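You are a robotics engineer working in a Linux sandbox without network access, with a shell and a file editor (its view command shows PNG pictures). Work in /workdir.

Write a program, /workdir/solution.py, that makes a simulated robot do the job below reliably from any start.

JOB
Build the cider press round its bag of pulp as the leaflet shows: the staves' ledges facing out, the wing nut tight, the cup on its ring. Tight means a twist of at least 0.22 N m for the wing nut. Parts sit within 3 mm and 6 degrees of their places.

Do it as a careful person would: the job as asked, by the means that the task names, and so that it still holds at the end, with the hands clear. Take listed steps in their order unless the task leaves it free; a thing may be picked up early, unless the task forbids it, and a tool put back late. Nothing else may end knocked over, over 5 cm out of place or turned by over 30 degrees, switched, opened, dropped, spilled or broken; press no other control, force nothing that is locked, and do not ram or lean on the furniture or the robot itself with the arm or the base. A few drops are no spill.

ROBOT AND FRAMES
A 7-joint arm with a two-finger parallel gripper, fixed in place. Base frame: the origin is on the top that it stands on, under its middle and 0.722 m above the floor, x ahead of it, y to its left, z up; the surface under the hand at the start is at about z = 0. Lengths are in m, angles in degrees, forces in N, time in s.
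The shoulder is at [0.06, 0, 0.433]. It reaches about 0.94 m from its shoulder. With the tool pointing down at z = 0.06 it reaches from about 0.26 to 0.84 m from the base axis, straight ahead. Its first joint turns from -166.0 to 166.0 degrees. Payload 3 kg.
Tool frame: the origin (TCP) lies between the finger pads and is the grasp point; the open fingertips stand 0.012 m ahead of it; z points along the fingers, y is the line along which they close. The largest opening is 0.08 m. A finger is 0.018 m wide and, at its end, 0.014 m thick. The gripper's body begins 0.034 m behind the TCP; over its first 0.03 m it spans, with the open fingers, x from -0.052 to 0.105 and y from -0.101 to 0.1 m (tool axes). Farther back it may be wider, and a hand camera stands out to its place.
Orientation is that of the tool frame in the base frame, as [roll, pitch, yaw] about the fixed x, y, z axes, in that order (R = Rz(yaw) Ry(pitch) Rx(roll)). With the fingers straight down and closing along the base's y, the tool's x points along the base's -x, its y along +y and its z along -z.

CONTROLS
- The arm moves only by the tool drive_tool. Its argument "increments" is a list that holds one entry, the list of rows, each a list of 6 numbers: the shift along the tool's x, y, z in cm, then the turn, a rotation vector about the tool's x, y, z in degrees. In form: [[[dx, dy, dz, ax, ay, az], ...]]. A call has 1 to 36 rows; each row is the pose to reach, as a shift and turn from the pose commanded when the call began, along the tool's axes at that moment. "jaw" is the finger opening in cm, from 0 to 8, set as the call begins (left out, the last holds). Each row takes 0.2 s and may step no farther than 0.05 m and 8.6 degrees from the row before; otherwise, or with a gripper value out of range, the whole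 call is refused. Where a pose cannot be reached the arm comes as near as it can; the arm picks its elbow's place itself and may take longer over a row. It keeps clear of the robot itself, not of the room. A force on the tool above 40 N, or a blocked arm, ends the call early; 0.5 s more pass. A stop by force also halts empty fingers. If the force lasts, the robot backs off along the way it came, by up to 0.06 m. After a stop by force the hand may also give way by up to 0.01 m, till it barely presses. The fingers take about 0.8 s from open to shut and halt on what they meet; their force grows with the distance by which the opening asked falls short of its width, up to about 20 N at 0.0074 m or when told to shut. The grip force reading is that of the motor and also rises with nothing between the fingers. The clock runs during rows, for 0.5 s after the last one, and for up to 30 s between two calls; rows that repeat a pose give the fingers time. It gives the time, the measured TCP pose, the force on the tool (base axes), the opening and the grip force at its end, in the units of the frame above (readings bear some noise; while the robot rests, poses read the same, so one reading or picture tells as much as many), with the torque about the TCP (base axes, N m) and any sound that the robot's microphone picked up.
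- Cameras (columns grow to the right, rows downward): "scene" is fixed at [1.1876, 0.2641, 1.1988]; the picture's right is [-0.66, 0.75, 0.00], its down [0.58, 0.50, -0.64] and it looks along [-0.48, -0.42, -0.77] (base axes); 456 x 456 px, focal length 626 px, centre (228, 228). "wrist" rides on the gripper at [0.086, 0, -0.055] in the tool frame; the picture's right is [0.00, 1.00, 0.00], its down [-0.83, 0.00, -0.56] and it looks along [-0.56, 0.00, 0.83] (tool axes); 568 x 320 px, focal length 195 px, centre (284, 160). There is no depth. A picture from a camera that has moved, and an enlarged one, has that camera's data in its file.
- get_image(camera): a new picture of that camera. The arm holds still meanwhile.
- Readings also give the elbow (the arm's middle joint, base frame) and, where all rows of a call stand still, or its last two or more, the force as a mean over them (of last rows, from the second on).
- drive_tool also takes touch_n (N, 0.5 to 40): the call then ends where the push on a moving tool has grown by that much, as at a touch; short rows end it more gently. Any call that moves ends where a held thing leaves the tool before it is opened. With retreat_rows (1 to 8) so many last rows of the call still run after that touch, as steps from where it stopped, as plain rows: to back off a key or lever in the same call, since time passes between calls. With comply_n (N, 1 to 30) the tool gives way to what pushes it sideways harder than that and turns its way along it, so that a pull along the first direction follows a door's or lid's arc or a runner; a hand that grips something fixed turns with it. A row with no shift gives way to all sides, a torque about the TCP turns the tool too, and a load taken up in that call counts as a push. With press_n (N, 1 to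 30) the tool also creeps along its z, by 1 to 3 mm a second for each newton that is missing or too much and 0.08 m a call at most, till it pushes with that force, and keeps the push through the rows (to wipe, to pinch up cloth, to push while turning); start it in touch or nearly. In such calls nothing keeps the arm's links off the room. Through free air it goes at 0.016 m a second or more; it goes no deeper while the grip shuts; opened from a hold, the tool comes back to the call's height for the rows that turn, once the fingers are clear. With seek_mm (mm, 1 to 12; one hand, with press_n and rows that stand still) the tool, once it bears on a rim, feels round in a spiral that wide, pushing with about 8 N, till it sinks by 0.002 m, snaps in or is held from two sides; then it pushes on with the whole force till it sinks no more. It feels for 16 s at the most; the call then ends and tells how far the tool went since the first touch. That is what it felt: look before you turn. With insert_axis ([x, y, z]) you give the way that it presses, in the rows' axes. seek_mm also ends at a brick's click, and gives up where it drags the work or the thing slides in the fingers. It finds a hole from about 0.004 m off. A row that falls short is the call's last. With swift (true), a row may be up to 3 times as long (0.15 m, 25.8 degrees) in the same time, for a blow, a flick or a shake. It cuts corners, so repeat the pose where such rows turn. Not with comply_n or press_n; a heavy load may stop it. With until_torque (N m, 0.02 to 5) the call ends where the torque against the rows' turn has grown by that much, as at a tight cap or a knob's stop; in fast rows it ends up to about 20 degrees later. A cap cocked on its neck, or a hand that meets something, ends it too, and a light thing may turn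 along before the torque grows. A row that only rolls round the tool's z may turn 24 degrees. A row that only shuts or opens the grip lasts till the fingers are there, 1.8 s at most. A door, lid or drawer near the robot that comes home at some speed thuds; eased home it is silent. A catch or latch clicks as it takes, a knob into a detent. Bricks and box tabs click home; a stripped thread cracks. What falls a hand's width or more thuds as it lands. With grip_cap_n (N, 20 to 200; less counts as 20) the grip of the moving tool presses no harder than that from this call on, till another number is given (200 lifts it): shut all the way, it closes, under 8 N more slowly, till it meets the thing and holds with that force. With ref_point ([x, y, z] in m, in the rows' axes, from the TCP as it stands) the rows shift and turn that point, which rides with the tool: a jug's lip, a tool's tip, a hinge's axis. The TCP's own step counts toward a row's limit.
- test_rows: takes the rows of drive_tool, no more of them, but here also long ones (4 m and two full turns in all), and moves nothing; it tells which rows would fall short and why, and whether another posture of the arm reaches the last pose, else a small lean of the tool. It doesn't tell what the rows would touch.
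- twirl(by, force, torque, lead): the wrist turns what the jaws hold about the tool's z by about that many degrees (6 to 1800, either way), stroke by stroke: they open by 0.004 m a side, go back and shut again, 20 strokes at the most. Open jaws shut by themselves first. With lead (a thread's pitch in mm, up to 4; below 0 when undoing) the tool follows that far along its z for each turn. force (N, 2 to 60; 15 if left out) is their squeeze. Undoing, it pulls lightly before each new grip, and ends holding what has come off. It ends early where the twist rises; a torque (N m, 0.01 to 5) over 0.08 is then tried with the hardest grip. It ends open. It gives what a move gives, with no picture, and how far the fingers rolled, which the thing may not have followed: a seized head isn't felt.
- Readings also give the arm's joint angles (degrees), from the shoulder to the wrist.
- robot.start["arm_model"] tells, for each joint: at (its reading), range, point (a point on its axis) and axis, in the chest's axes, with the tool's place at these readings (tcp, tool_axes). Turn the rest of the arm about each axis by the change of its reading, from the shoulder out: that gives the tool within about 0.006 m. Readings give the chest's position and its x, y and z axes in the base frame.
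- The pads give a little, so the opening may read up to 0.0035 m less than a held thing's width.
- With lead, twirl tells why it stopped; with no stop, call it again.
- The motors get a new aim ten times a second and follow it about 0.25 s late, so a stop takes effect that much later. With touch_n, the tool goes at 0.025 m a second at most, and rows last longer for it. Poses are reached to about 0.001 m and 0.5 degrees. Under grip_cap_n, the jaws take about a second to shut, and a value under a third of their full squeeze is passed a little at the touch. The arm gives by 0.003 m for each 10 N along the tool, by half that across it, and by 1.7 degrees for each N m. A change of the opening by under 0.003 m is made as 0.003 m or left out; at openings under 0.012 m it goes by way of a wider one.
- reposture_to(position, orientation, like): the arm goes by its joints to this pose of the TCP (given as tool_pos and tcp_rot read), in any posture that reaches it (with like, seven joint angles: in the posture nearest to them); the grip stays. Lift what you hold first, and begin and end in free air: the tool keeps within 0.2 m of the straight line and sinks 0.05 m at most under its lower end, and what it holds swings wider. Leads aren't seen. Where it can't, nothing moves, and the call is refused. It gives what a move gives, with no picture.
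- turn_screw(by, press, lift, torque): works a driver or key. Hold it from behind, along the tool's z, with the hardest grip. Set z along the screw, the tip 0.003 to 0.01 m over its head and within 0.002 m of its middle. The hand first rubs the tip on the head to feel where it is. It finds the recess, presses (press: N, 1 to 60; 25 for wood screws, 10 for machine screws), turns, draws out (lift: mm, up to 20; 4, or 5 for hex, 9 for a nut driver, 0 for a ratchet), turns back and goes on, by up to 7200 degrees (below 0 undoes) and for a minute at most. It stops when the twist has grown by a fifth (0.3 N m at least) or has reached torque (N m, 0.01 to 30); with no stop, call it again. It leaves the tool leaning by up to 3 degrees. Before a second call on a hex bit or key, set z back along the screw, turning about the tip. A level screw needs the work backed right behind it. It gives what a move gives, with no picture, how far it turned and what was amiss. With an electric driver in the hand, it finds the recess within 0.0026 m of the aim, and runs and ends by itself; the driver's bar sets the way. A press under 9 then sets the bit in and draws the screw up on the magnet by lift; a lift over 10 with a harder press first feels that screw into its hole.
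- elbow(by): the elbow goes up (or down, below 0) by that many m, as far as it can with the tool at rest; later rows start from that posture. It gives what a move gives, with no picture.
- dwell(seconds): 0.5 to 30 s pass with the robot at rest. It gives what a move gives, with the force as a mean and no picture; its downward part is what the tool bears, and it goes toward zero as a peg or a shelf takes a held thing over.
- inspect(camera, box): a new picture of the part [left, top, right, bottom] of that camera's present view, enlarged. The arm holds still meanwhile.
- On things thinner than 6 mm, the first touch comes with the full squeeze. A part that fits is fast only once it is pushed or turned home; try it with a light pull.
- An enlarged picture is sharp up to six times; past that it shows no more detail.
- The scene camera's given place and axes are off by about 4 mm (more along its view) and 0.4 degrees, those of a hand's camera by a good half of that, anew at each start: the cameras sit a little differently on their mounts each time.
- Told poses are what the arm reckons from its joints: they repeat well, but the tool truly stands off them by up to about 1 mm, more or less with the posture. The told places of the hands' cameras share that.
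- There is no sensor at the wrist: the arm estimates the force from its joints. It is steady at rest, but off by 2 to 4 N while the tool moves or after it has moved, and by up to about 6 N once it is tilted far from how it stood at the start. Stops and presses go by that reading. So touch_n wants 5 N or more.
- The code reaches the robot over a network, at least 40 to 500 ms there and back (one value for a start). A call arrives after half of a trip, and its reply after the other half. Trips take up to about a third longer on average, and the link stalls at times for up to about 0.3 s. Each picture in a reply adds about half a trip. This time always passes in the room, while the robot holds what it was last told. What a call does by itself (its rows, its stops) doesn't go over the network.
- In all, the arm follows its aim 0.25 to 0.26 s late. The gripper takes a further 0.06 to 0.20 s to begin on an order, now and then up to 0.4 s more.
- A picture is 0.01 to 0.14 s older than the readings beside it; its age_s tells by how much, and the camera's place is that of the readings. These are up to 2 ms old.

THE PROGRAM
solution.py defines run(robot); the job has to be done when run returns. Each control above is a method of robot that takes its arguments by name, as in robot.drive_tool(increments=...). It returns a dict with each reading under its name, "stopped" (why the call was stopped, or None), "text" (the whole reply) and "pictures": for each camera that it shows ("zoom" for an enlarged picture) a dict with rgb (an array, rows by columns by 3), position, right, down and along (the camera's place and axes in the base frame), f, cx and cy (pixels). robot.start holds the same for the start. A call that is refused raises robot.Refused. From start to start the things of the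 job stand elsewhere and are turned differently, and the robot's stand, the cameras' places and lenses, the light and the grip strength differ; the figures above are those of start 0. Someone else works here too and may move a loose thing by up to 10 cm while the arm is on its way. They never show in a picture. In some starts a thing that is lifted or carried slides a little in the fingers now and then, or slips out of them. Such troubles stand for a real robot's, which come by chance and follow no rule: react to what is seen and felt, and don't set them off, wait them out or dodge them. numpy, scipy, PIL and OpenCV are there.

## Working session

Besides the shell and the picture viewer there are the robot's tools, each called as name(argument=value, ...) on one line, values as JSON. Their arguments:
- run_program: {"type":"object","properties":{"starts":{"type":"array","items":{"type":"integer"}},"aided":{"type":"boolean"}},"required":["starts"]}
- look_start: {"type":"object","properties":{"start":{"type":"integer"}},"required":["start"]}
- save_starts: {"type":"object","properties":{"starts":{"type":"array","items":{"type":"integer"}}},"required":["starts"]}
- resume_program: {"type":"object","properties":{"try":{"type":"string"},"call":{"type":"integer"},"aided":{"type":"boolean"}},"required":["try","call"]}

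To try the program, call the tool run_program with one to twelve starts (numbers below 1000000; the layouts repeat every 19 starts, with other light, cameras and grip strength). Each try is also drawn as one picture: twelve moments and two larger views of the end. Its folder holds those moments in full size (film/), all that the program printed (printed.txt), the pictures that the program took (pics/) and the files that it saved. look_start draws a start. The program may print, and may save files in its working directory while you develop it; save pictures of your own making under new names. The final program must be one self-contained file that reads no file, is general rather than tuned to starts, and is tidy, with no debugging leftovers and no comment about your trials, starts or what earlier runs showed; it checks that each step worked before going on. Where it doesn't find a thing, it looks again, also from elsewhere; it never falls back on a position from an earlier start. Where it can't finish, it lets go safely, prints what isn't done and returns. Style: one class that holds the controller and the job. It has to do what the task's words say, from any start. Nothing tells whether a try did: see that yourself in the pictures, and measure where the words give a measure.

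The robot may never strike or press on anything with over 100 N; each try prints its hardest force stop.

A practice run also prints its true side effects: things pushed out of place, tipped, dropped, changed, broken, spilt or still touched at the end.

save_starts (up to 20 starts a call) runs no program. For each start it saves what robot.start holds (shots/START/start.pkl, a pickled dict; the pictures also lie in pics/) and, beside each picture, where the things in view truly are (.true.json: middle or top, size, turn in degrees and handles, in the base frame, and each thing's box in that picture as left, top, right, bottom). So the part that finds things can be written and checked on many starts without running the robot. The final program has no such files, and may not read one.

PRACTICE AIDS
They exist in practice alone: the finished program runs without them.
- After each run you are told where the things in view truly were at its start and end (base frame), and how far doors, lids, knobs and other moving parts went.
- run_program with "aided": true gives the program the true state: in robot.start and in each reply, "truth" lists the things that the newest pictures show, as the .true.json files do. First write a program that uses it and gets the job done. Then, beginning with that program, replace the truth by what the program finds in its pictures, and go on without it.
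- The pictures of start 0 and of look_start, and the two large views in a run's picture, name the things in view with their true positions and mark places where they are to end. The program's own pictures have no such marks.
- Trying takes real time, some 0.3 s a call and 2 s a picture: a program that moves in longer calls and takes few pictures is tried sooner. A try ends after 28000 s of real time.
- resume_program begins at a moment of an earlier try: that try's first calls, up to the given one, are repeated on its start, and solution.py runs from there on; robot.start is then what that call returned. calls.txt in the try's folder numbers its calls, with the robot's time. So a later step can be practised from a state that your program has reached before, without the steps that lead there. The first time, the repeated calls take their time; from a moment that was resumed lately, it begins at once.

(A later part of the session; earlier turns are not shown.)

```bash
cd /workdir && cat dev/p5_find.py
```

```text
# ---------------------------------------------------------------- finding things

CELL = 0.0025
PAD = 64
LEVEL = MAT_HEIGHT / 2
VOXEL = np.float32([CELL, CELL, LEVEL])
CERTAIN, SURE, LIKELY, POSSIBLE = 0.7, 0.6, 0.42, 0.3
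UPRIGHT, FLAT, ON_EDGE = np.eye(4), turn(Y, -90), turn(X, 90)

# For each part: how many there are, and its rests as (attitude, span and step of its turn).
PARTS = {
    "stand": (1, [(UPRIGHT, 360, 4)]),
    "hoop": (1, [(UPRIGHT, 180, 5)]),
    "half plate": (2, [(UPRIGHT, 360, 6)]),
    "wing nut": (1, [(UPRIGHT, 180, 5)]),
    "cup": (1, [(UPRIGHT, 1, 1)]),
    "disc": (1, [(UPRIGHT, 1, 1)]),
    "block": (2, [(UPRIGHT, 180, 6)]),
    "stave": (8, [(UPRIGHT, 360, 15), (FLAT, 180, 5), (ON_EDGE, 180, 5)]),
}
OVERTURNED = {
    "half plate": [(turn(Y, lean), 360, 8) for lean in (138.5, 180, -125.2, -90)],
    "wing nut": [(turn(X, 90), 360, 5), (turn(X, 180), 180, 5)],
    "cup": [(turn(Y, 85.5), 360, 8), (turn(Y, 180), 1, 1)],
}


def is_green(rgb):
    red, green, blue = np.moveaxis(rgb + 8, -1, 0)
    return (green > 0.91 * red) & (green > 1.16 * blue)


def lattice(frame, half_x, half_y, cell):
    """Points of a level grid round the frame's origin."""
    xs, ys = np.meshgrid(np.arange(-half_x, half_x, cell), np.arange(-half_y, half_y, cell))
    return carry(frame, np.stack([xs, ys, 0 * xs], -1))


def ground(mat, points, border=0.0):
    """Height of the table or the mat under the points."""
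    return MAT_HEIGHT * (np.abs(carry(inverse(mat.pose), points)[..., :2]) < MAT_SIZE / 2 + border).all(-1)


def guess_mat(views):
    """The level pose at which the mat covers most of the green in the pictures."""
    best = (-np.inf, None)
    for yaw in np.arange(0, 180, 1.5):
        cells = lattice(shift(0.3, 0, MAT_HEIGHT) @ turn(Z, yaw), 1.0, 1.0, 0.01)
        if yaw == 0:
            seen = np.array([in_frame(v, cells) for v in views])
            green = np.sum([is_green(sample(v, cells)) for v in views] * seen, 0) / (seen.sum(0) + 0.5)
            green, corner = np.maximum(green - 0.3, -0.05).astype(np.float32), cells[0, 0, :2]
        turned = cv2.remap(green, ((cells[..., :2] - corner) / 0.01).astype(np.float32), None, cv2.INTER_LINEAR)
        cover = cv2.blur(turned, tuple(np.rint(MAT_SIZE / 0.01).astype(int)), borderType=cv2.BORDER_CONSTANT)
        if cover.max() > best[0]:
            best = (cover.max(), pose(cells.reshape(-1, 3)[cover.argmax()] * (X + Y)) @ turn(Z, yaw))
    return best[1]


def edge_field(views, cells, height, masked=False):
    """The edges on which the pictures agree in a level plane: two parts for level ones, one for upright ones.

    If masked, only the pixels that the pictures' masks keep are heeded, and it takes four pictures to agree fully.
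    """
    rows, columns = cells.shape[:2]
    plane = np.c_[cells[0, 1] - cells[0, 0], cells[1, 0] - cells[0, 0], cells[0, 0] + height * Z]
    total, count = np.zeros((rows, columns, 3), np.float32), np.ones((rows, columns, 1), np.float32)
    for view in views:
        lens = np.array([[view.f, 0, view.centre[0]], [0, view.f, view.centre[1]], [0, 0, 1]])
        warp = lens @ view.pose[:3, :3].T @ (plane - np.outer(view.pose[:3, 3], Z))
        whole = np.ones(view.size[::-1], np.uint8)
        flat, seen, kept = (cv2.warpPerspective(image, warp, (columns, rows), flags=cv2.INTER_LINEAR | cv2.WARP_INVERSE_MAP)
                            for image in (cv2.GaussianBlur(view.image, None, 0.7), whole, view.mask if masked else whole))
        seen = cv2.erode(seen, np.ones((5, 5)))
        x, y, w, h = cv2.boundingRect(seen)
        if w:
            part = np.s_[y:y + h, x:x + w]
            level = 8 * (cv2.blur(flat[part], (7, 7)) + 20)
            gx, gy = (cv2.Sobel(flat[part], -1, *order) / level for order in ((1, 0), (0, 1)))
            a, b = (cv2.transform(g, np.ones((1, 3))) for g in (gy * gy - gx * gx, -2 * gx * gy))
            size = np.sqrt(cv2.magnitude(a, b)) + 1e-6
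            under = np.float32((view.pose[:3, 3] - cells[0, 0]) @ plane[:, :2] / CELL ** 2)
            u, v = np.arange(x, x + w, dtype="f") - under[0], np.arange(y, y + h, dtype="f")[:, None] - under[1]
            upright = (a * (u * u - v * v) + b * 2 * u * v) / (u * u + v * v + 100)
            total[part] += cv2.merge([a, b, upright]) * (seen[part] * kept[part] / (size * (size + 0.06)))[..., None]
            count[part] += seen[part][..., None]
    return (total / np.maximum(count, 5 if masked else 1)).astype(np.float16)


def resting(shape, attitude):
    """The pose in which the shape, so turned, rests on z = 0 with its middle over the origin."""
    corners = carry(attitude, shape.corners)
    return shift(*-(corners.min(0) + corners.max(0))[:2] / 2, -corners[:, 2].min()) @ attitude


def outline(shape, rest):
    """Edge pieces of a resting shape that show from above: place, direction and weight."""
    mid, along = carry(rest, shape.mid), unit(shape.half @ rest[:3, :3].T)
    eyes = [0.45 * Z + 0.2 * heading(a) for a in range(20, 380, 45)]
    share = np.mean([showing(shape, carry(inverse(rest), eye)) & ~hidden(shape, rest, eye, mid) for eye in eyes], 0)
    keep = np.random.default_rng(0).permutation(np.flatnonzero(share > 0.3))[:90]
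    weight = share * np.linalg.norm(shape.half, axis=1) * (1 - 0.3 * np.abs(along[:, 2]))
    return mid[keep], along[keep], weight[keep] / weight[keep].sum()


def propose(name, rests, planes, cells, most):
    """Poses at which the part's outline agrees best with the edge planes, the best first."""
    shape, proposals = SHAPES[name], []
    across = bearing(cells[0, 1] - cells[0, 0])
    rows, columns = cells.shape[:2]
    for attitude, span, step in rests:
        rest = resting(shape, attitude)
        mid, along, weight = outline(shape, rest)
        best, best_yaw = np.zeros((rows, columns), np.float32), np.zeros((rows, columns))
        for yaw in range(0, span, step):
            offsets = np.rint(carry(turn(Z, yaw), mid) / [CELL, CELL, LEVEL]).astype(int) + [PAD, PAD, 0]
            sectors = np.where(np.abs(along[:, 2]) > 0.7, 12, np.rint((bearing(along.T) + yaw) / 15) % 12).astype(int)
            score = np.zeros((rows, columns), np.float32)
            for (x, y, level), sector, w in zip(offsets, sectors, weight.astype(np.float32)):
                score += w * planes(level, sector)[y:y + rows, x:x + columns]
            best_yaw[score > best] = yaw
            best = np.maximum(best, score)
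        peaks = np.argwhere((best == cv2.dilate(best, np.ones((9, 9)))) & (best > 0))
        peaks = peaks[np.argsort(-best[tuple(peaks.T)])[:most]]
        for r, c in peaks:
            proposals.append(((best[r, c] - best[tuple(peaks[-1])]) / 255,
                              pose(cells[r, c]) @ turn(Z, across + best_yaw[r, c]) @ rest))
    return sorted(proposals, key=lambda proposal: -proposal[0])


def edge_planes(views, cells, mat):
    """A function that gives the edge strengths at a level over the ground, in one of 12 directions or upright."""
    on_mat = ground(mat, cells)[..., None] > 0
    field = lru_cache(maxsize=None)(lambda level: edge_field(views, cells, level * LEVEL))

    @lru_cache(maxsize=None)
    def planes(level, sector):
        edges = np.where(on_mat, field(level + 2), field(level)) @ np.float32(heading(30 * sector) if sector < 12 else Z)
        return np.pad((255 * np.clip(edges, 0, 1) ** 0.7).astype(np.uint8), PAD)

    return planes


def overlap(a, b, depth=MM):
    """Whether two things would cut into each other by more than the depth."""
    for one, other in ((a, b), (b, a)):
        points = carry(inverse(other.pose) @ one.pose, one.shape.core)
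        points = points[((points > other.shape.low) & (points < other.shape.high)).all(1) & (other.name != "mat" or points[:, 2] > 0.012)]
        if np.sum(depth_in(other.shape, points).min(1, initial=0.0) < -depth) > 0.04 * min(len(a.shape.core), len(b.shape.core)):
            return True
    return False


def on_brink(thing, mat):
    """Whether the thing lies over the mat's edge or the rack, where it may be tilted."""
    corners = carry(thing.pose, thing.shape.corners)
    rack = (np.abs(carry(inverse(mat.pose), corners)[:, :2] - (0.28, 0.18)) < (0.13, 0.06)).all(1)
    return rack.any() or ground(mat, corners, 0.003).max() > ground(mat, corners, -0.003).min()


def spun(thing, axis, degrees):
    """A thing like this one, turned about one of its own axes through its middle."""
    middle = pose(thing.shape.centre)
    return make_thing(thing.name, thing.pose @ middle @ turn(axis, degrees) @ inverse(middle))


def likenesses(thing):
    """The thing, and the ways round that a stave can be mistaken for."""
    flips = [] if thing.name != "stave" else [Z] if thing.pose[2, 2] > 0.97 else [X, Y, Z]
    return [thing, *[spun(thing, axis, 180) for axis in flips]]


def sinking(thing, mat):
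    """How far the thing reaches into the ground."""
    points = carry(thing.pose, thing.shape.skin)
    return (ground(mat, points, -0.004) - points[:, 2]).max()


def grounded(thing, mat):
    """Takes the small errors of tilt and height out of the fit of a part that rests on the ground."""
    at = pose(middle_of(thing)) @ squared(thing.pose) @ pose(-thing.shape.centre)
    if np.linalg.norm(carry(at, thing.shape.corners) - corners_of(thing), axis=1).max() > 0.002:
        at = thing.pose
    lift = sinking(make_thing(thing.name, at), mat)
    if abs(lift) < 0.003 and thing.name != "stand":
        thing.pose = shift(z=lift) @ at
    return thing


def examine(guess, views, known, mat, rng, bias=1.0):
    """The best fit of a part that was proposed at about that pose; another way round must beat it by the bias."""
    best = refit(make_thing(guess.name, guess.pose), views, known, leeway(2.5, 0.7, 0.3, 5), rng)
    if on_brink(guess, mat) or best.support < SURE:
        tilted = refit(make_thing(guess.name, guess.pose), views, known, leeway(4, 5, 7, 6), rng)
        best = tilted if tilted.support > 1.15 * best.support and sinking(tilted, mat) < 0.002 else best
    if best.support > POSSIBLE and best.name == "stave":
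        fits = [refit(t, views, known, leeway(1.5, 1, 1.5, 3), rng) for t in likenesses(best)]
        log_likeness(fits, views)
        best = max(fits, key=lambda t: t.support * (bias if t is best else 1))
    return grounded(best, mat)


def find_parts(wanted, views, cells, known, mat, rng):
    """Finds, over the cells, as many as it can of the wanted parts (name: count)."""
    planes, found = edge_planes(views, cells, mat), []
    for name, count in wanted.items():
        taken, fits = [*known, *found], []
        for view in views:
            view.mask = unexplained(view, taken)
        for score, at in propose(name, PARTS[name][1], planes, cells, 30):
            thing = make_thing(name, shift(z=ground(mat, carry(at, SHAPES[name].centre))) @ at)
            enough = len(best_apart(fits, count, SURE)) == count
            if len(fits) > 2 * count + 10 or (enough and score < fits[-1].score - 0.03):
                break
            if not any(overlap(thing, t) for t in taken):
                fit = examine(thing, views, taken, mat, rng)
                fit.score = fits[-1].score if enough else score
                fits += [fit] * (not any(overlap(fit, t) for t in taken))
        chosen = best_apart(fits, count, LIKELY)
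        log(name, [round(t.support, 2) for t in chosen], [(round(t.support, 2), any(overlap(t,c) for c in chosen)) for t in fits if not any(t is c for c in chosen)])
        found += chosen
    return found


def best_apart(fits, count, least):
    """The best borne out of the fits, no two of them in one place."""
    chosen = []
    for thing in sorted(fits, key=lambda t: -t.support):
        if len(chosen) < count and thing.support > least and not any(overlap(thing, t) for t in chosen):
            chosen.append(thing)
    return chosen


def unexplained(view, known):
    """A mask of the pixels that lie neither on an edge of a known thing nor on the leaflet or the robot's stand."""
    eye, pixels = view.pose[:3, 3], np.stack(np.meshgrid(*[np.arange(2, n, 4) for n in view.size]), -1)
    rays = np.insert((pixels.reshape(-1, 2) - view.centre) / view.f, 2, 1, axis=1) @ view.pose[:3, :3].T
    mask = in_sight(view, eye + rays * (0.03 - eye[2]) / rays[:, 2:], [t for t in known if t.name not in PARTS])
    mask = cv2.resize(np.float32(mask).reshape(pixels.shape[:2]), view.size)
    for thing in known:
        shape = thing.shape
        seen = showing(shape, carry(inverse(thing.pose), eye))
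        seen[seen] = in_sight(view, carry(thing.pose, shape.mid[seen]), known)
        ends = carry(thing.pose, np.stack([shape.mid - shape.half, shape.mid + shape.half], 1)[seen])
        cv2.polylines(mask, np.int32(project(view, ends).round()), False, 0, 5)
    return mask


def agreement(shape, pieces, axes, middles, volume):
    """For many poses at once, how well those edge pieces of the shape lie on the edges in the volume."""
    def turned(vectors):
        return (np.float32(axes) @ np.float32(vectors[pieces]).T).transpose(1, 0, 2)

    voxels = (turned(shape.mid - shape.centre) + np.float32(middles).T[..., None]) / VOXEL[:, None, None]
    edges = volume.reshape(-1, 3).take(np.ravel_multi_index(np.int32(voxels + 0.5), volume.shape[:3], "clip"), 0)
    (x, y, z), up1, up2 = turned(unit(shape.half)), turned(shape.n1)[2], turned(shape.n2)[2]
    weight = np.clip(np.where(shape.sharp[pieces], 0.45 + np.maximum(up1, up2), 1 - np.abs(up1 + up2)), 0, 1)
    along = edges[..., 0] * (x * x - y * y) + edges[..., 1] * 2 * x * y + edges[..., 2] * z * z
    return np.sum(weight * np.sqrt(np.maximum(along, 0)), 1) / (weight.sum(1) + 4)


def swarm(shape, volume, rng, count):
    """Poses by chance, as axes and middles, each with one edge piece of the shape on a strong edge in the volume."""
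    odds = np.maximum(np.hypot(volume[..., 0], volume[..., 1]), volume[..., 2]).ravel().astype(float) ** 3 + 1e-12
    voxels = np.unravel_index(rng.choice(len(odds), count, p=odds / odds.sum()), volume.shape[:3])
    yaw = np.arctan2(volume[voxels][:, 1], volume[voxels][:, 0]) / 2 + np.pi * rng.integers(2, size=count)
    angles = np.c_[yaw, rng.uniform(-1.5, 1.5, count) * rng.random(count) ** 2, rng.uniform(0, 2 * np.pi, count)]
    along, side, piece = unit(shape.half), unit(np.cross(shape.half, shape.n1)), rng.integers(len(shape.mid), size=count)
    axes = Rotation.from_euler("ZYX", angles).as_matrix() @ np.stack([along, side, np.cross(along, side)], 1)[piece]
    return axes, np.transpose(voxels) * VOXEL - np.einsum("nij,nj->ni", axes, (shape.mid - shape.centre)[piece])


def leaders(scores, middles, each, total):
    """The indices of the best scores, but only so many from each region."""
    order = np.argsort(-scores)[:50 * total]
    regions = (middles[order] // 0.03) @ (1, 100, 10000)
    grouped = np.argsort(regions, kind="stable")
    ranks = np.arange(len(order)) - np.searchsorted(regions[grouped], regions[grouped])
    return order[np.sort(grouped[ranks < each])[:total]]


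def propose_fallen(name, views, cells, height, known, rng):
    """Poses in any attitude, up to that height, at which the part would explain edges that nothing else does."""
    shape = SHAPES[name]
    volume = np.stack([edge_field(views, cells, z, True).transpose(1, 0, 2) for z in np.arange(0, height, LEVEL)], 2)
    volume = np.pad(np.float32(volume[1:-1, 1:-1, 1:]), [(1, 1)] * 3 + [(0, 0)])
    soft, odds = gaussian_filter(volume, (1, 1, 0.6, 0)), np.linalg.norm(shape.half, axis=1) * (0.5 + shape.sharp)
    pieces = rng.choice(len(odds), min(len(odds), 90), False, odds / odds.sum())
    frame, earlier = pose(cells[0, 0]) @ turn(Z, bearing(cells[0, 1] - cells[0, 0])), []
    props = np.concatenate([carry(inverse(frame) @ t.pose, t.shape.marks) for t in known if t.name in PARTS or t.name == "stand"])
    axes, middles = swarm(shape, volume, rng, 1000000)
    lowest = middles[:, 2] + np.concatenate([(some @ (shape.corners - shape.centre).T).min(1) for some in np.split(axes[:, 2], 20)])
    propped = (lowest > -0.008) & (lowest < 0.033)
    propped[lowest > 0.033] = cKDTree(props).query(middles[lowest > 0.033], distance_upper_bound=shape.radius)[0] < 1
    axes, middles = axes[propped], middles[propped]
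    scores = np.concatenate([agreement(shape, pieces[:40], *some, soft) for some in zip(np.array_split(axes, 60), np.array_split(middles, 60))])
    for each, total, step, field in ((60, 6000, 3, soft), (25, 2500, 2, soft), (12, 1200, 1.4, soft), (8, 800, 1, volume), (6, 600, 0.7, volume)):
        best = leaders(scores, middles, each, total)
        axes, middles, scores = axes[best], middles[best], np.zeros(len(best))
        for twists in np.linspace(0, 1.4, 20)[:, None, None] * rng.normal(0, step * MM, (20, len(best), 6)):
            tried = Rotation.from_rotvec(1.6 * twists[:, 3:] / shape.radius).as_matrix() @ axes, middles + twists[:, :3]
            score = agreement(shape, pieces, *tried, field)
            better, scores = score > scores, np.maximum(score, scores)
            axes[better], middles[better] = tried[0][better], tried[1][better]
    for k in leaders(scores, middles, 4, 400):
        at = frame @ pose(middles[k], axes[k]) @ pose(-shape.centre)
        if all(np.percentile(skin.query(carry(at, shape.marks))[0], 90) > 0.006 for skin in earlier):
            earlier.append(cKDTree(carry(at, shape.skin)))
            yield at


def righted(thing):
    """The thing, in that one of the ways round in which it looks the same that is most nearly upright."""
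    step = {"block": 90, "disc": 180, "hoop": 180}.get(thing.name, 360)
    at = max((spun(thing, X, a).pose for a in range(0, 360, step)), key=lambda at: at[2, 2])
    thing.pose = at @ turn(Z, bearing(at[2]) * (thing.name in ROUND))
    return thing


def find_lost(name, guesses, views, cells, height, known, mat, rng):
    """The three best fits of a lost part: at the guesses, in its plain rests or, failing these, lying anyhow."""
    def borne(thing, slack=0.008):
        depth = sinking(thing, mat)
        return depth < slack and (depth > -slack or clearance(thing.shape, thing.pose, clutter) < slack)

    def fits_in(thing):
        return borne(thing, 0.006) and not any(overlap(thing, other, 0.0025) for other in known)

    clutter, fits = make_clutter(known), find_parts({name: 1}, views, cells, known, mat, rng)
    fits += [t for t in (examine(make_thing(name, at), views, known, mat, rng) for at in guesses)
             if not any(overlap(t, other) for other in known if other.name == name)]
    if views and name != "stand" and not best_apart(fits, 1, CERTAIN):
        overturned = propose(name, OVERTURNED.get(name, []), edge_planes(views, cells, mat), cells, 30)[:20]
        fallen = [make_thing(name, shift(z=ground(mat, carry(at, SHAPES[name].centre))) @ at) for _, at in overturned]
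        fallen += islice(filter(borne, (make_thing(name, at) for at in propose_fallen(name, views, cells, height, known, rng))), 80)
        fallen = list(filter(fits_in, [refit(t, views, known, leeway(3, 3, 4, 4), rng) for t in fallen]))
        fallen = [refit(spun(t, axis, a), views, known, leeway(2, 2, 4, 3), rng)
                  for t in best_apart(fallen, 5, POSSIBLE) for axis, a in ((X, 0), (X, 180), (Z, -15), (Z, 15))]
        fits += [examine(righted(t), views, known, mat, rng) for t in best_apart(filter(fits_in, fallen), 3, POSSIBLE)]
    return [righted(t) for t in best_apart(filter(borne, fits), 3, POSSIBLE)]
```

```bash
cd /workdir && sed -n 1,300p dev/p8_job.py
```

```text
    # ------------------------------------------------------------ finding and measuring

    def calibrate(self, things, spreads, views, reaches):
        """Fits the things together with the place of the camera on its mount."""
        for reach in reaches:
            error = settle_poses(things, spreads, views, self.others(*things), reach * MM, leeway(3, 3, 0.3, 0.3), JITTER)
            self.mount = self.mount @ twisted(np.eye(4), error)
            for view in views:
                view.pose = view.told @ self.mount

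    def find_mat(self, views):
        guess = guess_mat(views)
        mats = [make_thing("mat", guess @ turn(Z, yaw)) for yaw in (0, 180)]
        for mat in mats:
            search_pose(mat, views, self.things, leeway(8, 0, 0, 1), self.random)
            for reach in (0.012, 0.007):
                settle_poses([mat], [leeway(6, 0, 0, 1)], views, self.things, reach, view_spread=leeway(2, 2, 0.2, 0.2))
        self.mat = max(mats, key=lambda mat: edge_support(mat, views, self.things)[0])
        self.things.append(self.mat)
        self.calibrate([self.mat], [leeway(4, 0, 0, 0.5)], views, (8, 5, 3))
        log("mat", self.mat.pose[:3, 3], bearing(self.mat.pose[:3, 0]), edge_support(self.mat, views, self.others(self.mat)), twist_between(np.eye(4), self.mount))

    def views_round(self, points, bearings, margin=0.01, distance=0.38):
        """Pictures of the points from several sides."""
        centre, views = points.mean(0), []
        for side in bearings:
            eyes = [centre + distance * unit(heading(side + aside) * slope + Z)
                    for slope in (0.6, 0.4) for aside in (0, -25, 25)]
            if self.face(centre, eyes, [0, -0.3, -0.3, -0.3, -0.6, -0.6]):
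                views.append(self.snap(points, margin))
        return views

    def table_cells(self):
        return lattice(self.mat.pose @ shift(0, 0.12), 0.66, 0.38, CELL)

    def missing(self):
        counts = {name: count - sum(t.name == name for t in self.things) for name, (count, _) in PARTS.items()}
        return {name: count for name, count in counts.items() if count}

    def take_stock(self):
        """Finds the mat, the stand and the parts, and calibrates the hand's camera on them."""
        self.move(shift(z=max(0, 0.38 - self.tool[2, 3])) @ self.aim)
        views = self.survey()
        self.find_mat(views)
        for attempt in range(3):
            if self.missing():
                views = self.survey(0.04) if attempt else views
                self.things += find_parts(self.missing(), views, self.table_cells(), self.things, self.mat, self.random)
        self.stand = next((t for t in self.things if t.name == "stand"), None)
        if not self.stand:
            raise Impasse("the stand was not found")
        near = self.views_round(carry(self.stand.pose, TRAY[:-1]), (0, 90, 180, 270))
        self.calibrate([self.mat, self.stand], [leeway(2, 0, 0, 0.2), leeway(3, 2, 1, 1)], views + near, (5, 3, 2, 1.5))
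        self.footing, self.stand.lost = self.stand.pose, edge_support(self.stand, near, self.others(self.stand))[0] < LIKELY
        log("stand", show(self.stand.pose), edge_support(self.stand, near, self.others(self.stand)), twist_between(np.eye(4), self.mount))
        for thing in self.loose():
            grounded(refit(thing, views, self.things, leeway(1.5, 1, 1, 2), self.random), self.mat)
        for thing in self.loose():
            self.tell_ends(thing)
        self.things += [make_thing(name, NOWHERE) for name, count in self.missing().items() for _ in range(count)]

    def tell_ends(self, thing):
        """Looks at a lying stave from its sides, to tell its tongue from its foot."""
        if thing.name == "stave" and thing.pose[2, 2] < 0.97:
            along = bearing(thing.pose[:3, 2])
            views = self.views_round(corners_of(thing), (along + 90, along - 90), distance=0.27)
            if views:
                self.confirm(thing, views, 1.0)

    def loose(self):
        return [t for t in self.others() if t.name in PARTS and t is not self.stand and not t.seat]

    def confirm(self, thing, views=None, bias=1.3, within=0.012):
        """Measures a loose part, by default from where the hand is, and notes if it is not there."""
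        views = views or [self.snap(corners_of(thing), 0.02)]
        fit = examine(thing, views, self.others(thing), self.mat, self.random, bias)
        log("  confirm", thing.name, show(fit.pose), "moved", gap(thing.pose, fit.pose), "support", fit.support, fit.evidence)
        log_view("confirm", views[-1], [fit], self.others(thing))
        last, evidence = edge_support(fit, views[-1:], self.others(thing))
        moved = np.linalg.norm(middle_of(fit) - middle_of(thing))
        thing.lost = fit.support < LIKELY or last < 0.25 and evidence > 20 or moved > within
        thing.pose = thing.pose if thing.lost else fit.pose

    def look_round(self, views, skipped):
        """Checks that the loose parts near the camera, in wide pictures, are where they were."""
        for thing in self.loose():
            near = [v for v in views if gap(v.pose, thing.pose)[0] < 1.3 * MM * v.f and in_frame(v, corners_of(thing)).all()]
            if near and thing is not skipped and not thing.lost:
                fit = refit(make_thing(thing.name, thing.pose), near, self.others(thing), leeway(1.5, 0.3, 0.3, 2), self.random)
                log("    round", thing.name, thing.pose[:3, 3], gap(thing.pose, fit.pose), fit.support, fit.evidence)
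                thing.lost = fit.evidence > 20 and fit.support < 0.15
                thing.pose = grounded(fit, self.mat).pose if fit.evidence > 20 and fit.support > SURE else thing.pose

    def put(self, thing, at):
        """Notes where a thing is; what sits on the stand goes with it."""
        for rider in self.things:
            if rider.seat and thing is self.stand:
                rider.pose = at @ inverse(thing.pose) @ rider.pose
        thing.pose = at

    def occupant(self, seat):
        return next((t for t in self.things if t.seat is seat), None)

    def note_seat(self, part):
        """Notes in which seat, if in any, the part now sits as it should."""
        part.seat = None
        for seat in LEAFLET:
            if seat.name == part.name and not part.lost and not self.occupant(seat):
                errors = [misfit(seat, self.stand.pose @ place, part.pose) for place in (seat.pose, seat.ways[0][-1])]
                part.seat = seat if np.less(errors, (0.0025, 5)).all(1).any() else part.seat

    def astray(self, part, distance, degrees):
        return np.greater(misfit(part.seat, self.stand.pose @ part.seat.pose, part.pose), (distance, degrees)).any()

    def sightings(self, name, last):
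        """Ever wider looks for a lost thing: pictures, cells, the height up to which it may lie, and likely poses."""
        for span, first in () if last is None else ((130, 45), (200, 0)):
            centre, guesses = pose(carry(last, SHAPES[name].centre) * (X + Y)), [last]
            points = carry(centre, lathe((span, 20), sides=8) * MM)
            if gap(centre, self.stand.pose)[0] < 0.2:
                points = np.r_[points, carry(self.stand.pose, TRAY)]
                guesses = [last, *[self.stand.pose @ seat.pose for seat in LEAFLET if seat.name == name and not self.occupant(seat)]]
            views = self.views_round(points, range(first, 360, 90), SHAPES[name].radius / 2, 0.42)
            yield views, lattice(centre, *[1.4 * span * MM] * 2, CELL), 0.245, guesses
        for _ in range(2):
            yield self.survey(0.04), self.table_cells(), 0.1, []

    def find_again(self, thing):
        """Looks for a lost thing round where it was, and then over the whole table; doubtful finds get a close look."""
        thing.seat, best = None, []
        for views, cells, height, guesses in self.sightings(thing.name, thing.last if thing.pose is NOWHERE else thing.pose):
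            self.look_round(views, thing)
            known = [t for t in self.others(thing) if not t.lost and not (t.seat and thing is self.stand)]
            fits = find_lost(thing.name, guesses, views, cells, height, known, self.mat, self.random)
            log("  search", thing.name, len(views), [(show(t.pose), t.support) for t in fits])
            log_views("search", views, fits, known)
            for fit in list(fits):
                if not best_apart(fits, 1, CERTAIN):
                    views = self.views_round(corners_of(fit), range(20, 360, 90), 0.025, 0.3)
                    cells = lattice(pose(middle_of(fit) * (X + Y)), *[fit.shape.radius + 0.04] * 2, CELL)
                    fits = [t for t in fits if t is not fit]
                    fits += find_lost(fit.name, [fit.pose], views, cells, middle_of(fit)[2] + 0.07, known, self.mat, self.random)
                    log("  close look", thing.name, len(views), [(show(t.pose), t.support) for t in fits])
                    log_views("close", views, best_apart(fits, 1, 0), known)
            best = best_apart(best + fits, 1, (LIKELY + SURE) / 2)
            if best_apart(best, 1, SURE):
                break
        if not best:
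            raise Impasse(f"a {thing.name} is not to be found")
        self.put(thing, best[0].pose)
        thing.lost, self.footing = False, thing.pose if thing is self.stand else self.footing
        self.tell_ends(thing)
        self.note_seat(thing)

    def measure_stand(self, across=1.0):
        """Fits the stand, with all that is on it, to a picture from the arm's present posture.

        One picture tells little of its tilt and height: they are kept from when it was seen from all sides.
        """
        view = self.snap(carry(self.stand.pose, TRAY) if self.tool[2, 3] > 0.15 else corners_of(self.stand))
        tray = shift(z=0.07)
        slid = twist_between(self.footing @ tray, self.stand.pose @ tray) * (1, 1, 0, 0, 0, 1)
        for spread in (leeway(across, 0.5, 0.05, across / 3), leeway(4, 0.7, 0.2, 1.5)):
            fit = refit(make_thing("stand", twisted(self.footing @ tray, slid) @ inverse(tray)), [view],
                        [t for t in self.things if t is not self.stand], spread, self.random)
            log("  stand moved", 1000 * twist_between(self.stand.pose, fit.pose), "support", fit.support, fit.evidence)
            log_view("stand", view, [fit], self.others(self.stand))
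            if fit.evidence < 25:
                return
            if fit.support > 0.3:
                self.put(self.stand, fit.pose)
                return
        self.stand.lost = True
        raise Mishap("the stand was not where it had been")

    def measure_held(self):
        """Measures how the part lies in the fingers; it must not have slid since this was last known.

        One picture tells depth poorly, so the hold that the part was taken in stands till it is clearly beaten.
        """
        part, before = self.held, self.hold
        part.pose = self.tool @ before
        view, fits = self.snap(corners_of(part)), []
        sag = unit(-view.tool[2, :3] * (X + Z) + 0.01 * Z) * MM
        slips = [pose(distance * sag) for distance in (9, 17, 25, 33)] + [turn(Y, a) for a in (-15, 15, -30, 30)]
        trials = [(self.known_hold, 0.25, 0.3, 0.11), (before, 1.5, 2.5, 0.05), (before, 4, 6, 0), (before, 9, 13, 0)]
        for hold, slide, swivel, credit in trials + [(slip @ before, 4, 6, -0.04) for slip in slips]:
            spread = leeway_in_hand(view.tool, (view.tool @ hold)[:3, 3], slide, swivel)
            fits.append(refit(make_thing(part.name, view.tool @ hold), [view], self.others(), spread, self.random))
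            fits[-1].credit = credit
            if len(fits) > 1 and max(t.support for t in fits) > CERTAIN:
                break
        fit = max(fits, key=lambda t: t.support + t.credit)
        log("  held", part.name, "change", 1000 * twist_between(inverse(self.hold), inverse(fit.pose) @ view.tool), "support", [t.support for t in fits], fit.evidence, self.width)
        log_view("held", view, [fit], self.others())
        part.pose, self.hold = fit.pose, inverse(view.tool) @ fit.pose
        self.known_hold = self.known_hold if fit is fits[0] else self.hold
        if np.greater(gap(inverse(before), inverse(self.hold)), (0.003, 4)).any():
            raise Mishap(f"the {part.name} slid in the fingers")

    # ------------------------------------------------------------ taking and putting

    def feel(self, target, stride=0.001, force=6):
        """Moves gently toward the target till something is touched; how far short of it the tool stopped."""
        self.move(target, stride=stride, touch_n=force)
        log("  feel", self.stopped, "short", 1000 * (self.tool[:3, 3] - target[:3, 3]), "force", self.force)
        return gap(self.tool, target)[0]

    def approach(self, thing, tool, opening, joints):
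        """Brings the hand close to a pose at a loose part; that pose, as the part is then seen to lie."""
        planned = thing.pose
        self.jaws(opening)
        self.travel(joints)
        self.look_round([self.snap()], thing)
        views = []
        for back, within in ((0.04, 0.012), (0.02, 0.004)):
            views.append(self.snap(corners_of(thing), 0.02))
            self.confirm(thing, views, within=within)
            if any(t.lost for t in self.things) or gap(planned, thing.pose)[1] > 20:
                raise Mishap("a part was not where it had been")
            target = thing.pose @ inverse(planned) @ tool
            if self.hand_room(target, opening, self.clutter(thing), 70) < 0.5 * MM:
                raise Mishap(f"the hand has too little room at a {thing.name}")
            self.above = target @ shift(z=-gap(self.above, target)[0])
            self.move(*[self.above] * (back > 0.03), target @ shift(z=-back), stride=0.015)
        return target

    def take(self, move):
        """Grips a part and lifts it."""
        thing, planned = move.thing, move.thing.pose
        tool = self.approach(thing, planned @ move.grip.pose, move.pick.opening, move.pick.joints[0])
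        thing.lost = True
        if self.feel(tool, 0.002, 8) > 0.003:
            raise Mishap(f"the fingers met something on their way to a {thing.name}")
        self.jaws(0)
        log("  gripped", self.width, move.grip.width, self.reply["grip_force"], self.force)
        if abs(self.width - move.grip.width + MM) > min(0.0035, 0.5 * move.grip.width):
            self.jaws(move.pick.opening)
            raise Mishap(f"the fingers did not close on a {thing.name} as they should")
        self.held, self.grip, self.hold = thing, move.grip, inverse(self.tool) @ thing.pose
        self.hold = self.known_hold = shift(y=-carry(self.hold, move.grip.contact)[1]) @ self.hold
        lift = [thing.pose @ inverse(planned) @ at @ inverse(self.hold) for at in move.pick.way[-2::-1]]
        thing.lost, self.above = False, lift[-1]
        self.move(*lift, stride=0.015)
        self.measure_held()

    def drag(self, move):
        """Drags a part over the ground with the fingertips pressed on its top."""
        thing = move.thing
        start = self.approach(thing, move.tools[0], move.opening, move.joints[0])
        thing.lost, self.shunned = True, [*self.shunned, start]
        if self.feel(shift(z=-0.005) @ start, 0.002) > 0.012 or not self.stopped:
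            raise Mishap(f"the fingers did not come down on a {thing.name} as they should")
        tools = [self.aim @ inverse(move.tools[0]) @ tool for tool in move.tools]
        self.move(*tools[1:], stride=0.004, swing=3, press_n=10)
        log("  dragged", self.stopped, self.force)
        self.above, thing.pose = self.aim @ shift(z=-0.08), self.aim @ inverse(tools[0]) @ thing.pose
        self.move(shift(z=0.006) @ self.aim, self.above, stride=0.015)
        self.confirm(thing)

    def release(self, drop):
        """Lets go of the part and draws the hand back."""
        part, self.held = self.held, None
        part.pose, self.above = self.tool @ self.hold, self.aim @ shift(z=-drop.back)
        self.jaws(drop.opening)
        self.move(self.aim @ shift(z=-0.03), stride=0.006)
        self.move(self.above)

    def set_down(self, drop):
        """Stands the held part on a free spot."""
        part, way = self.held, drop.way
        self.move(*[at @ inverse(self.hold) for at in [*way[:-1], shift(z=0.02) @ way[-1]][:len(way)]], stride=0.015)
        self.feel(shift(z=0.004) @ way[-1] @ inverse(self.hold), 0.004, 8)
        self.feel(shift(z=-0.004) @ way[-1] @ inverse(self.hold), force=5)
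        self.release(drop)
        self.confirm(part)

    def over(self, place):
        """The tool's pose that has the held part at a pose in the stand's frame."""
        return self.stand.pose @ place @ inverse(self.hold)

    def line_up(self, place):
        """Brings the held part to a pose in the stand's frame, by what the camera sees of both."""
        for attempt in range(5):
            self.move(pose(RUN_UP) @ self.over(place), stride=0.012)
            self.move(self.over(place), stride=0.003, rest=1)
            self.measure_held()
            self.measure_stand()
            error = twist_between(self.stand.pose @ place, self.held.pose)
            log("  line up", 1000 * error[:3], np.degrees(error[3:]))
            if np.linalg.norm(error[:2]) < (0.5 + 0.1 * attempt) * MM and np.linalg.norm(error[3:]) < np.radians(1):
                return

    def insert(self, way):
        """Takes the held part down the way, given in the stand's frame, till it is felt to be home.

        Where it bears on a rim it is lifted and tried a little aside, mostly along the camera's line of sight.
        """
        for ahead, aside in PECKS:
```

```bash
cd /workdir && sed -n 300,580p dev/p8_job.py
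```

```text
        for ahead, aside in PECKS:
            sight = bearing((inverse(self.stand.pose) @ self.aim)[:3, :3] @ (self.hold[:3, 3] - CAMERA[:3, 3]))
            self.line_up(pose((ahead * heading(sight) + aside * heading(sight + 90)) * MM) @ way[0])
            for place in way[1:-1]:
                self.feel(self.over(place), 0.003, 8)
            home = self.over(way[-1])
            below = pose((self.aim - home)[:3, 3] * (X + Y) * (len(way) < 3) - 0.004 * Z) @ home
            self.feel(below, force=8)
            if 0.003 < (self.tool - home)[2, 3] < 0.55 * (way[-2] - way[-1])[2, 3]:
                self.feel(below, force=10)
            log("  seated?", 1000 * (self.tool[:3, 3] - home[:3, 3]), ahead, aside)
            if gap(self.tool, home)[0] < 0.003 + 0.001 * np.hypot(ahead, aside) / 2 or self.tool[2, 3] < home[2, 3]:
                return
            self.move(*map(self.over, way[-2::-1]), stride=0.005)
        raise Mishap(f"the {self.held.name} would not go home")

    def rolls(self, degrees, lead=0.0):
        """Poses that roll the tool about its own axis, and advance it by the lead for each turn."""
        return [self.aim @ shift(z=lead * a / 360) @ turn(Z, a) for a in np.linspace(0, degrees, 4)[1:]]

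    def start_nut(self, way):
        """Sets the nut on the spindle with the wrist wound back, and turns it into the thread."""
        self.move(*self.rolls(STROKE[0] - 90 - self.joints[6]), swing=8)
        self.above, yaw = self.aim, bearing((inverse(self.stand.pose) @ self.aim @ self.hold)[:3, 0])
        self.insert([pose(place[:3, 3]) @ turn(Z, yaw) for place in way])
        self.wind()

    def wind(self):
        """Turns the gripped nut on to the end of the wrist's stroke; whether it is felt to be tight.

        The twist reads roughly, so it has to pass TIGHT at rest twice, with a small turn between.
        """
        probes = felt = 0
        while felt < 2 and self.joints[6] < STROKE[1] + (12 if probes else -5):
            if probes:
                self.move(*self.rolls(3, PITCH))
            else:
                self.move(*self.rolls(min(45, STROKE[1] - self.joints[6]), PITCH), swing=3.1, until_torque=TIGHT)
            log("    turned", bool(self.stopped), self.force, self.torque, self.joints[6], self.width)
            felt = felt + 1 if self.torque[2] > TIGHT else 0
            probes = 3 if self.stopped or felt else max(probes - 1, 0)
        return felt == 2

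    def hover(self, tools, clutter):
        """Takes the hand into the free air behind the handiest of those poses, and returns that one."""
        options = [(self.strain(rows).max() + 8 * (1 + tool[2, 2]), rows[0], tool) for tool in tools
                   for rows in [self.reach(clutter, tool @ shift(z=-0.06), tool)] if rows is not None]
        if not options:
            raise Impasse("the top of the press is out of reach")
        _, joints, tool = min(options, key=lambda option: option[0] + np.abs(option[1] - self.joints).max() / 300)
        self.travel(joints)
        return tool

    def tighten(self, nut):
        """Turns the nut down by its hub, half a turn at a time, till it bears on the disc and is tight."""
        grip = next(grip for grip in grips_for(nut.name) if grip.final)
        off = inverse(nut.pose @ grip.pose) @ self.aim
        if np.linalg.norm(off[:2, 3]) > 0.01 or angle(off[:3, 2], Z) > 5:
            self.hover([nut.pose @ grip.pose @ turn(Z, a) for a in range(0, 360, 30)], self.clutter(nut))
        for _ in range(24):
            self.move(*self.rolls(STROKE[0] - self.joints[6]), swing=8)
            self.above = self.aim
            self.measure_placed(nut, [make_thing(nut.name, nut.pose @ turn(Z, lag)) for lag in (0, 15, 30, 45)], 6)
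            self.check_seat(nut)
            tool = min((nut.pose @ turn(Z, a) @ grip.pose for a in (0, 180)), key=lambda t: gap(t, self.aim)[1])
            self.jaws(0.04)
            self.move(tool @ shift(z=-0.03), tool @ shift(z=-0.008), stride=0.008)
            if self.feel(tool, 0.003, 8) > 0.003:
                raise Mishap("the fingers met something on their way to the wing nut")
            self.jaws(0)
            self.tight = abs(self.width - grip.width) < 0.004 and self.wind()
            nut.pose = self.aim @ inverse(tool) @ nut.pose
            self.jaws(0.04)
            self.move(self.aim @ shift(z=-0.03), stride=0.008)
            if self.tight:
                return
        raise Impasse("the wing nut does not come tight")

    def measure_placed(self, part, guesses, yaw=2):
        """Measures a part that was put on the press. The ring round the cup tells best where the stand is under that."""
        self.measure_stand()
        view = self.snap(corners_of(part))
        fits = [refit(t, [view], self.others(part), leeway(1.5, 1, 0.7, yaw), self.random) for t in guesses]
        fit = max(fits, key=lambda t: t.support * (1.5 if t is fits[0] else 1))
        log_view("seat", view, [fit], self.others(part))
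        part.pose, part.lost = fit.pose, fit.support < 0.3 and fit.evidence > 10
        if part.name == "cup" and not part.lost:
            place = self.stand.pose @ LEAFLET[-1].pose
            ring = make_thing("ring", place @ shift(z=(inverse(place) @ part.pose)[2, 3]))
            refit(ring, [view], self.others(self.stand), leeway(2.5, 0, 0, 0), self.random)
            log("  ring", 1000 * (ring.pose - place)[:3, 3], ring.support, ring.evidence)
            if ring.support > SURE and ring.evidence > 15:
                self.put(self.stand, pose((ring.pose - place)[:3, 3]) @ self.stand.pose)
        log("  in seat", show(inverse(self.stand.pose) @ fit.pose), [t.support for t in fits], fit.evidence)

    def check_seat(self, part):
        self.note_seat(part)
        if not part.seat:
            part.lost = True
            raise Mishap(f"a {part.name} does not sit as it should")

    def adjust(self, part, place, tool, drop):
        """Grips a part again as the hand left it at that pose, and slides it to its place, till it is seen to be there."""
        for _ in range(3):
            axes, centre = self.stand.pose[:3, :2], part.shape.centre
            error = axes @ axes.T @ (carry(self.stand.pose @ place, centre) - middle_of(part))
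            if part.lost or not 0.0013 < np.linalg.norm(error) < 0.007 or angle(part.pose[:3, 2], self.stand.pose[:3, 2]) > 4:
                return
            tool = pose(axes @ axes.T @ (middle_of(part) - carry(tool @ self.hold, centre))) @ tool
            self.move(tool @ shift(z=-0.03))
            if self.feel(tool, 0.003, 8) > 0.003:
                self.move(self.above)
                return
            self.jaws(0)
            self.held, self.hold = part, inverse(self.tool) @ part.pose
            self.feel(pose(error) @ self.aim, force=8)
            tool = self.aim
            self.release(drop)
            self.measure_placed(part, [make_thing(part.name, part.pose)])

    def deliver(self, goal, seat):
        """Puts the held part in its seat or, if that is not the goal or can't be done now, on a free spot."""
        part = self.held
        drop = self.plan_drop(goal, seat)
        log("  drop", "seat" if drop.goal.seat else "stage", "caution", self.caution, "room", drop.room, drop.joints[1].round())
        self.travel(drop.joints[-1])
        self.measure_held()
        if not drop.goal.seat:
            self.set_down(drop)
            return
        way = [inverse(self.stand.pose) @ at for at in drop.way]
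        self.measure_stand(1.5)
        self.move(self.over(way[0]))
        self.start_nut(way[1:]) if seat.name == "wing nut" else self.insert(way[1:])
        tool = self.aim
        self.release(drop)
        self.measure_placed(part, [*likenesses(make_thing(part.name, part.pose)), make_thing(part.name, self.stand.pose @ way[-1])])
        if part.name in ("half plate", "block", "cup"):
            self.adjust(part, way[-1], tool, drop)
        self.check_seat(part)

    def squeeze(self, blocks):
        """Pushes the two blocks together to their places, with a finger on the outer side of each."""
        clutter, opening, self.caution = self.clutter(*blocks), 0.076, 0.6
        tools = [self.stand.pose @ shift(z=0.196) @ turn(Z, yaw) @ turn(Y, lean) for yaw in (0, 180) for lean in range(140, 221, 10)]
        self.jaws(opening)
        place = inverse(self.stand.pose) @ self.hover([t for t in tools if self.hand_room(t, opening, clutter, 70) > 0.003], clutter)
        for back in (0.035, 0.018):
            self.measure_stand()
            self.move(self.stand.pose @ place @ shift(z=-back), stride=0.008)
        if self.feel(self.stand.pose @ place, 0.002, 8) > 0.003:
            raise Mishap("the fingers met something on their way to the blocks")
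        self.jaws(0.056)
        log("  squeezed", self.width, self.force, self.reply["grip_force"])
        self.jaws(opening)
        self.move(self.aim @ shift(z=-0.03), self.above, stride=0.012)
        for block in blocks:
            self.measure_placed(block, [make_thing("block", at) for at in (self.stand.pose @ block.seat.pose, block.pose)])
            self.check_seat(block)
        if any(self.astray(block, 0.0025, 5) for block in blocks):
            raise Mishap("the blocks did not close up")

    # ------------------------------------------------------------ the job

    def draw_back(self):
        """Takes the hand back into free air."""
        if self.held:
            self.jaws(0)
        if self.above is not None and gap(self.aim, self.above)[0] > 0.002:
            self.move(self.above, stride=0.01, touch_n=15)

    def recover(self):
        """Draws the hand back and finds again whatever was lost from sight or from the fingers."""
        self.draw_back()
        for thing in self.others() * 2:
            if thing.lost:
                self.find_again(thing)

    def candidates(self, name, last):
        """The loose parts of that name: the one last moved, then those farthest from the robot."""
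        return sorted((t for t in self.loose() if t.name == name),
                      key=lambda t: (not (last and t is last.thing), -np.linalg.norm(t.pose[:2, 3])))

    def fill(self, seat):
        """Brings a part to that seat, in as many moves and attempts as it takes."""
        move, self.shunned, setbacks = None, [], 0
        for _ in range(24):
            try:
                self.recover()
                if not self.held and not self.occupant(seat):
                    move, setbacks = self.plan(self.candidates(seat.name, move), seat, move), 0
                    log_move(self, move, seat)
                    self.take(move) if move.goal else self.drag(move)
                if self.held:
                    self.deliver(move.goal if setbacks < 4 else None, seat)
                if self.occupant(seat) and seat.name == "wing nut" and not self.tight:
                    self.tighten(self.occupant(seat))
                if self.occupant(seat):
                    return
            except (Mishap, ValueError, self.robot.Refused) as mishap:
                print(f"Setback: {mishap}.")
                log_trace(mishap)
                setbacks += 1
                if move and move.goal and not self.held and not move.thing.lost:
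                    self.shunned.append(move.thing.pose @ move.grip.pose)
            except Impasse:
                if not self.shunned:
                    raise
                self.shunned = []
        raise Impasse(f"no {seat.name} could be brought to its place")

    def close_up(self, seats):
        """The blocks are set down wide, to leave room for a finger between them; this brings them to their places."""
        for _ in range(4):
            for seat in seats:
                self.fill(seat)
            try:
                return self.squeeze([self.occupant(seat) for seat in seats])
            except (Mishap, Impasse, self.robot.Refused) as mishap:
                print(f"Setback: {mishap}.")

    def inspect_press(self):
        """Measures the stand and all parts on it from four sides, and notes those that do not sit as they should."""
        views = self.views_round(carry(self.stand.pose, np.r_[TRAY, [(0.145, 0, 0.02)]]), range(0, 360, 90), distance=0.3)
        stand = refit(make_thing("stand", self.stand.pose), views, self.others(self.stand), leeway(1.5, 1, 0.2, 0.5), self.random)
        self.put(self.stand, stand.pose)
        for part in [t for t in self.things if t.seat]:
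            refit(part, views, self.others(part), leeway(1.5, 1, 0.7, 2), self.random)
            log("  final", part.name, show(inverse(self.stand.pose) @ part.pose), misfit(part.seat, self.stand.pose @ part.seat.pose, part.pose), part.support, part.evidence)
            if part.evidence > 40 and (part.support < 0.15 or self.astray(part, 0.003, 6)):
                part.seat, part.lost = None, True
        log_views("final", views, [t for t in self.things if t.seat], self.things)

    def build(self):
        self.take_stock()
        for seat in LEAFLET:
            if seat.name == "disc":
                self.close_up([other for other in LEAFLET if other.name == "block"])
            self.fill(seat)
            log_state(self)
        self.inspect_press()
        self.fill(LEAFLET[-1])

    def let_go(self):
        """Sets down what is still in the fingers, on a free spot or else right under them, and draws back."""
        for attempt in range(4):
            try:
                self.draw_back()
                if self.held and attempt < 2:
                    self.deliver(None, next(seat for seat in LEAFLET if seat.name == self.held.name))
                elif self.held:
                    self.feel(shift(z=-self.aim[2, 3]) @ self.aim, 0.005)
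                    self.release(Record(back=0.08, opening=self.width + 0.012))
                return
            except Exception as reason:
                print(f"Setback: {reason}.")
                log_trace(reason)

    def work(self):
        """Does the job, ends with the hand empty and clear, and tells what is not done."""
        try:
            self.build()
        except Exception as reason:
            print(f"Stopped: {reason}.")
            log_trace(reason)
        self.let_go()
        missing = [f"{seat.name} not in its place" for seat in LEAFLET if not self.occupant(seat)]
        missing += ["wing nut not tight"] * (not self.tight)
        print("Not done: " + ", ".join(missing) + "." if missing else "The press is built and its wing nut is tight.")
        log_state(self)
        log_truth(self)


def run(robot):
    CiderPress(robot).work()
```

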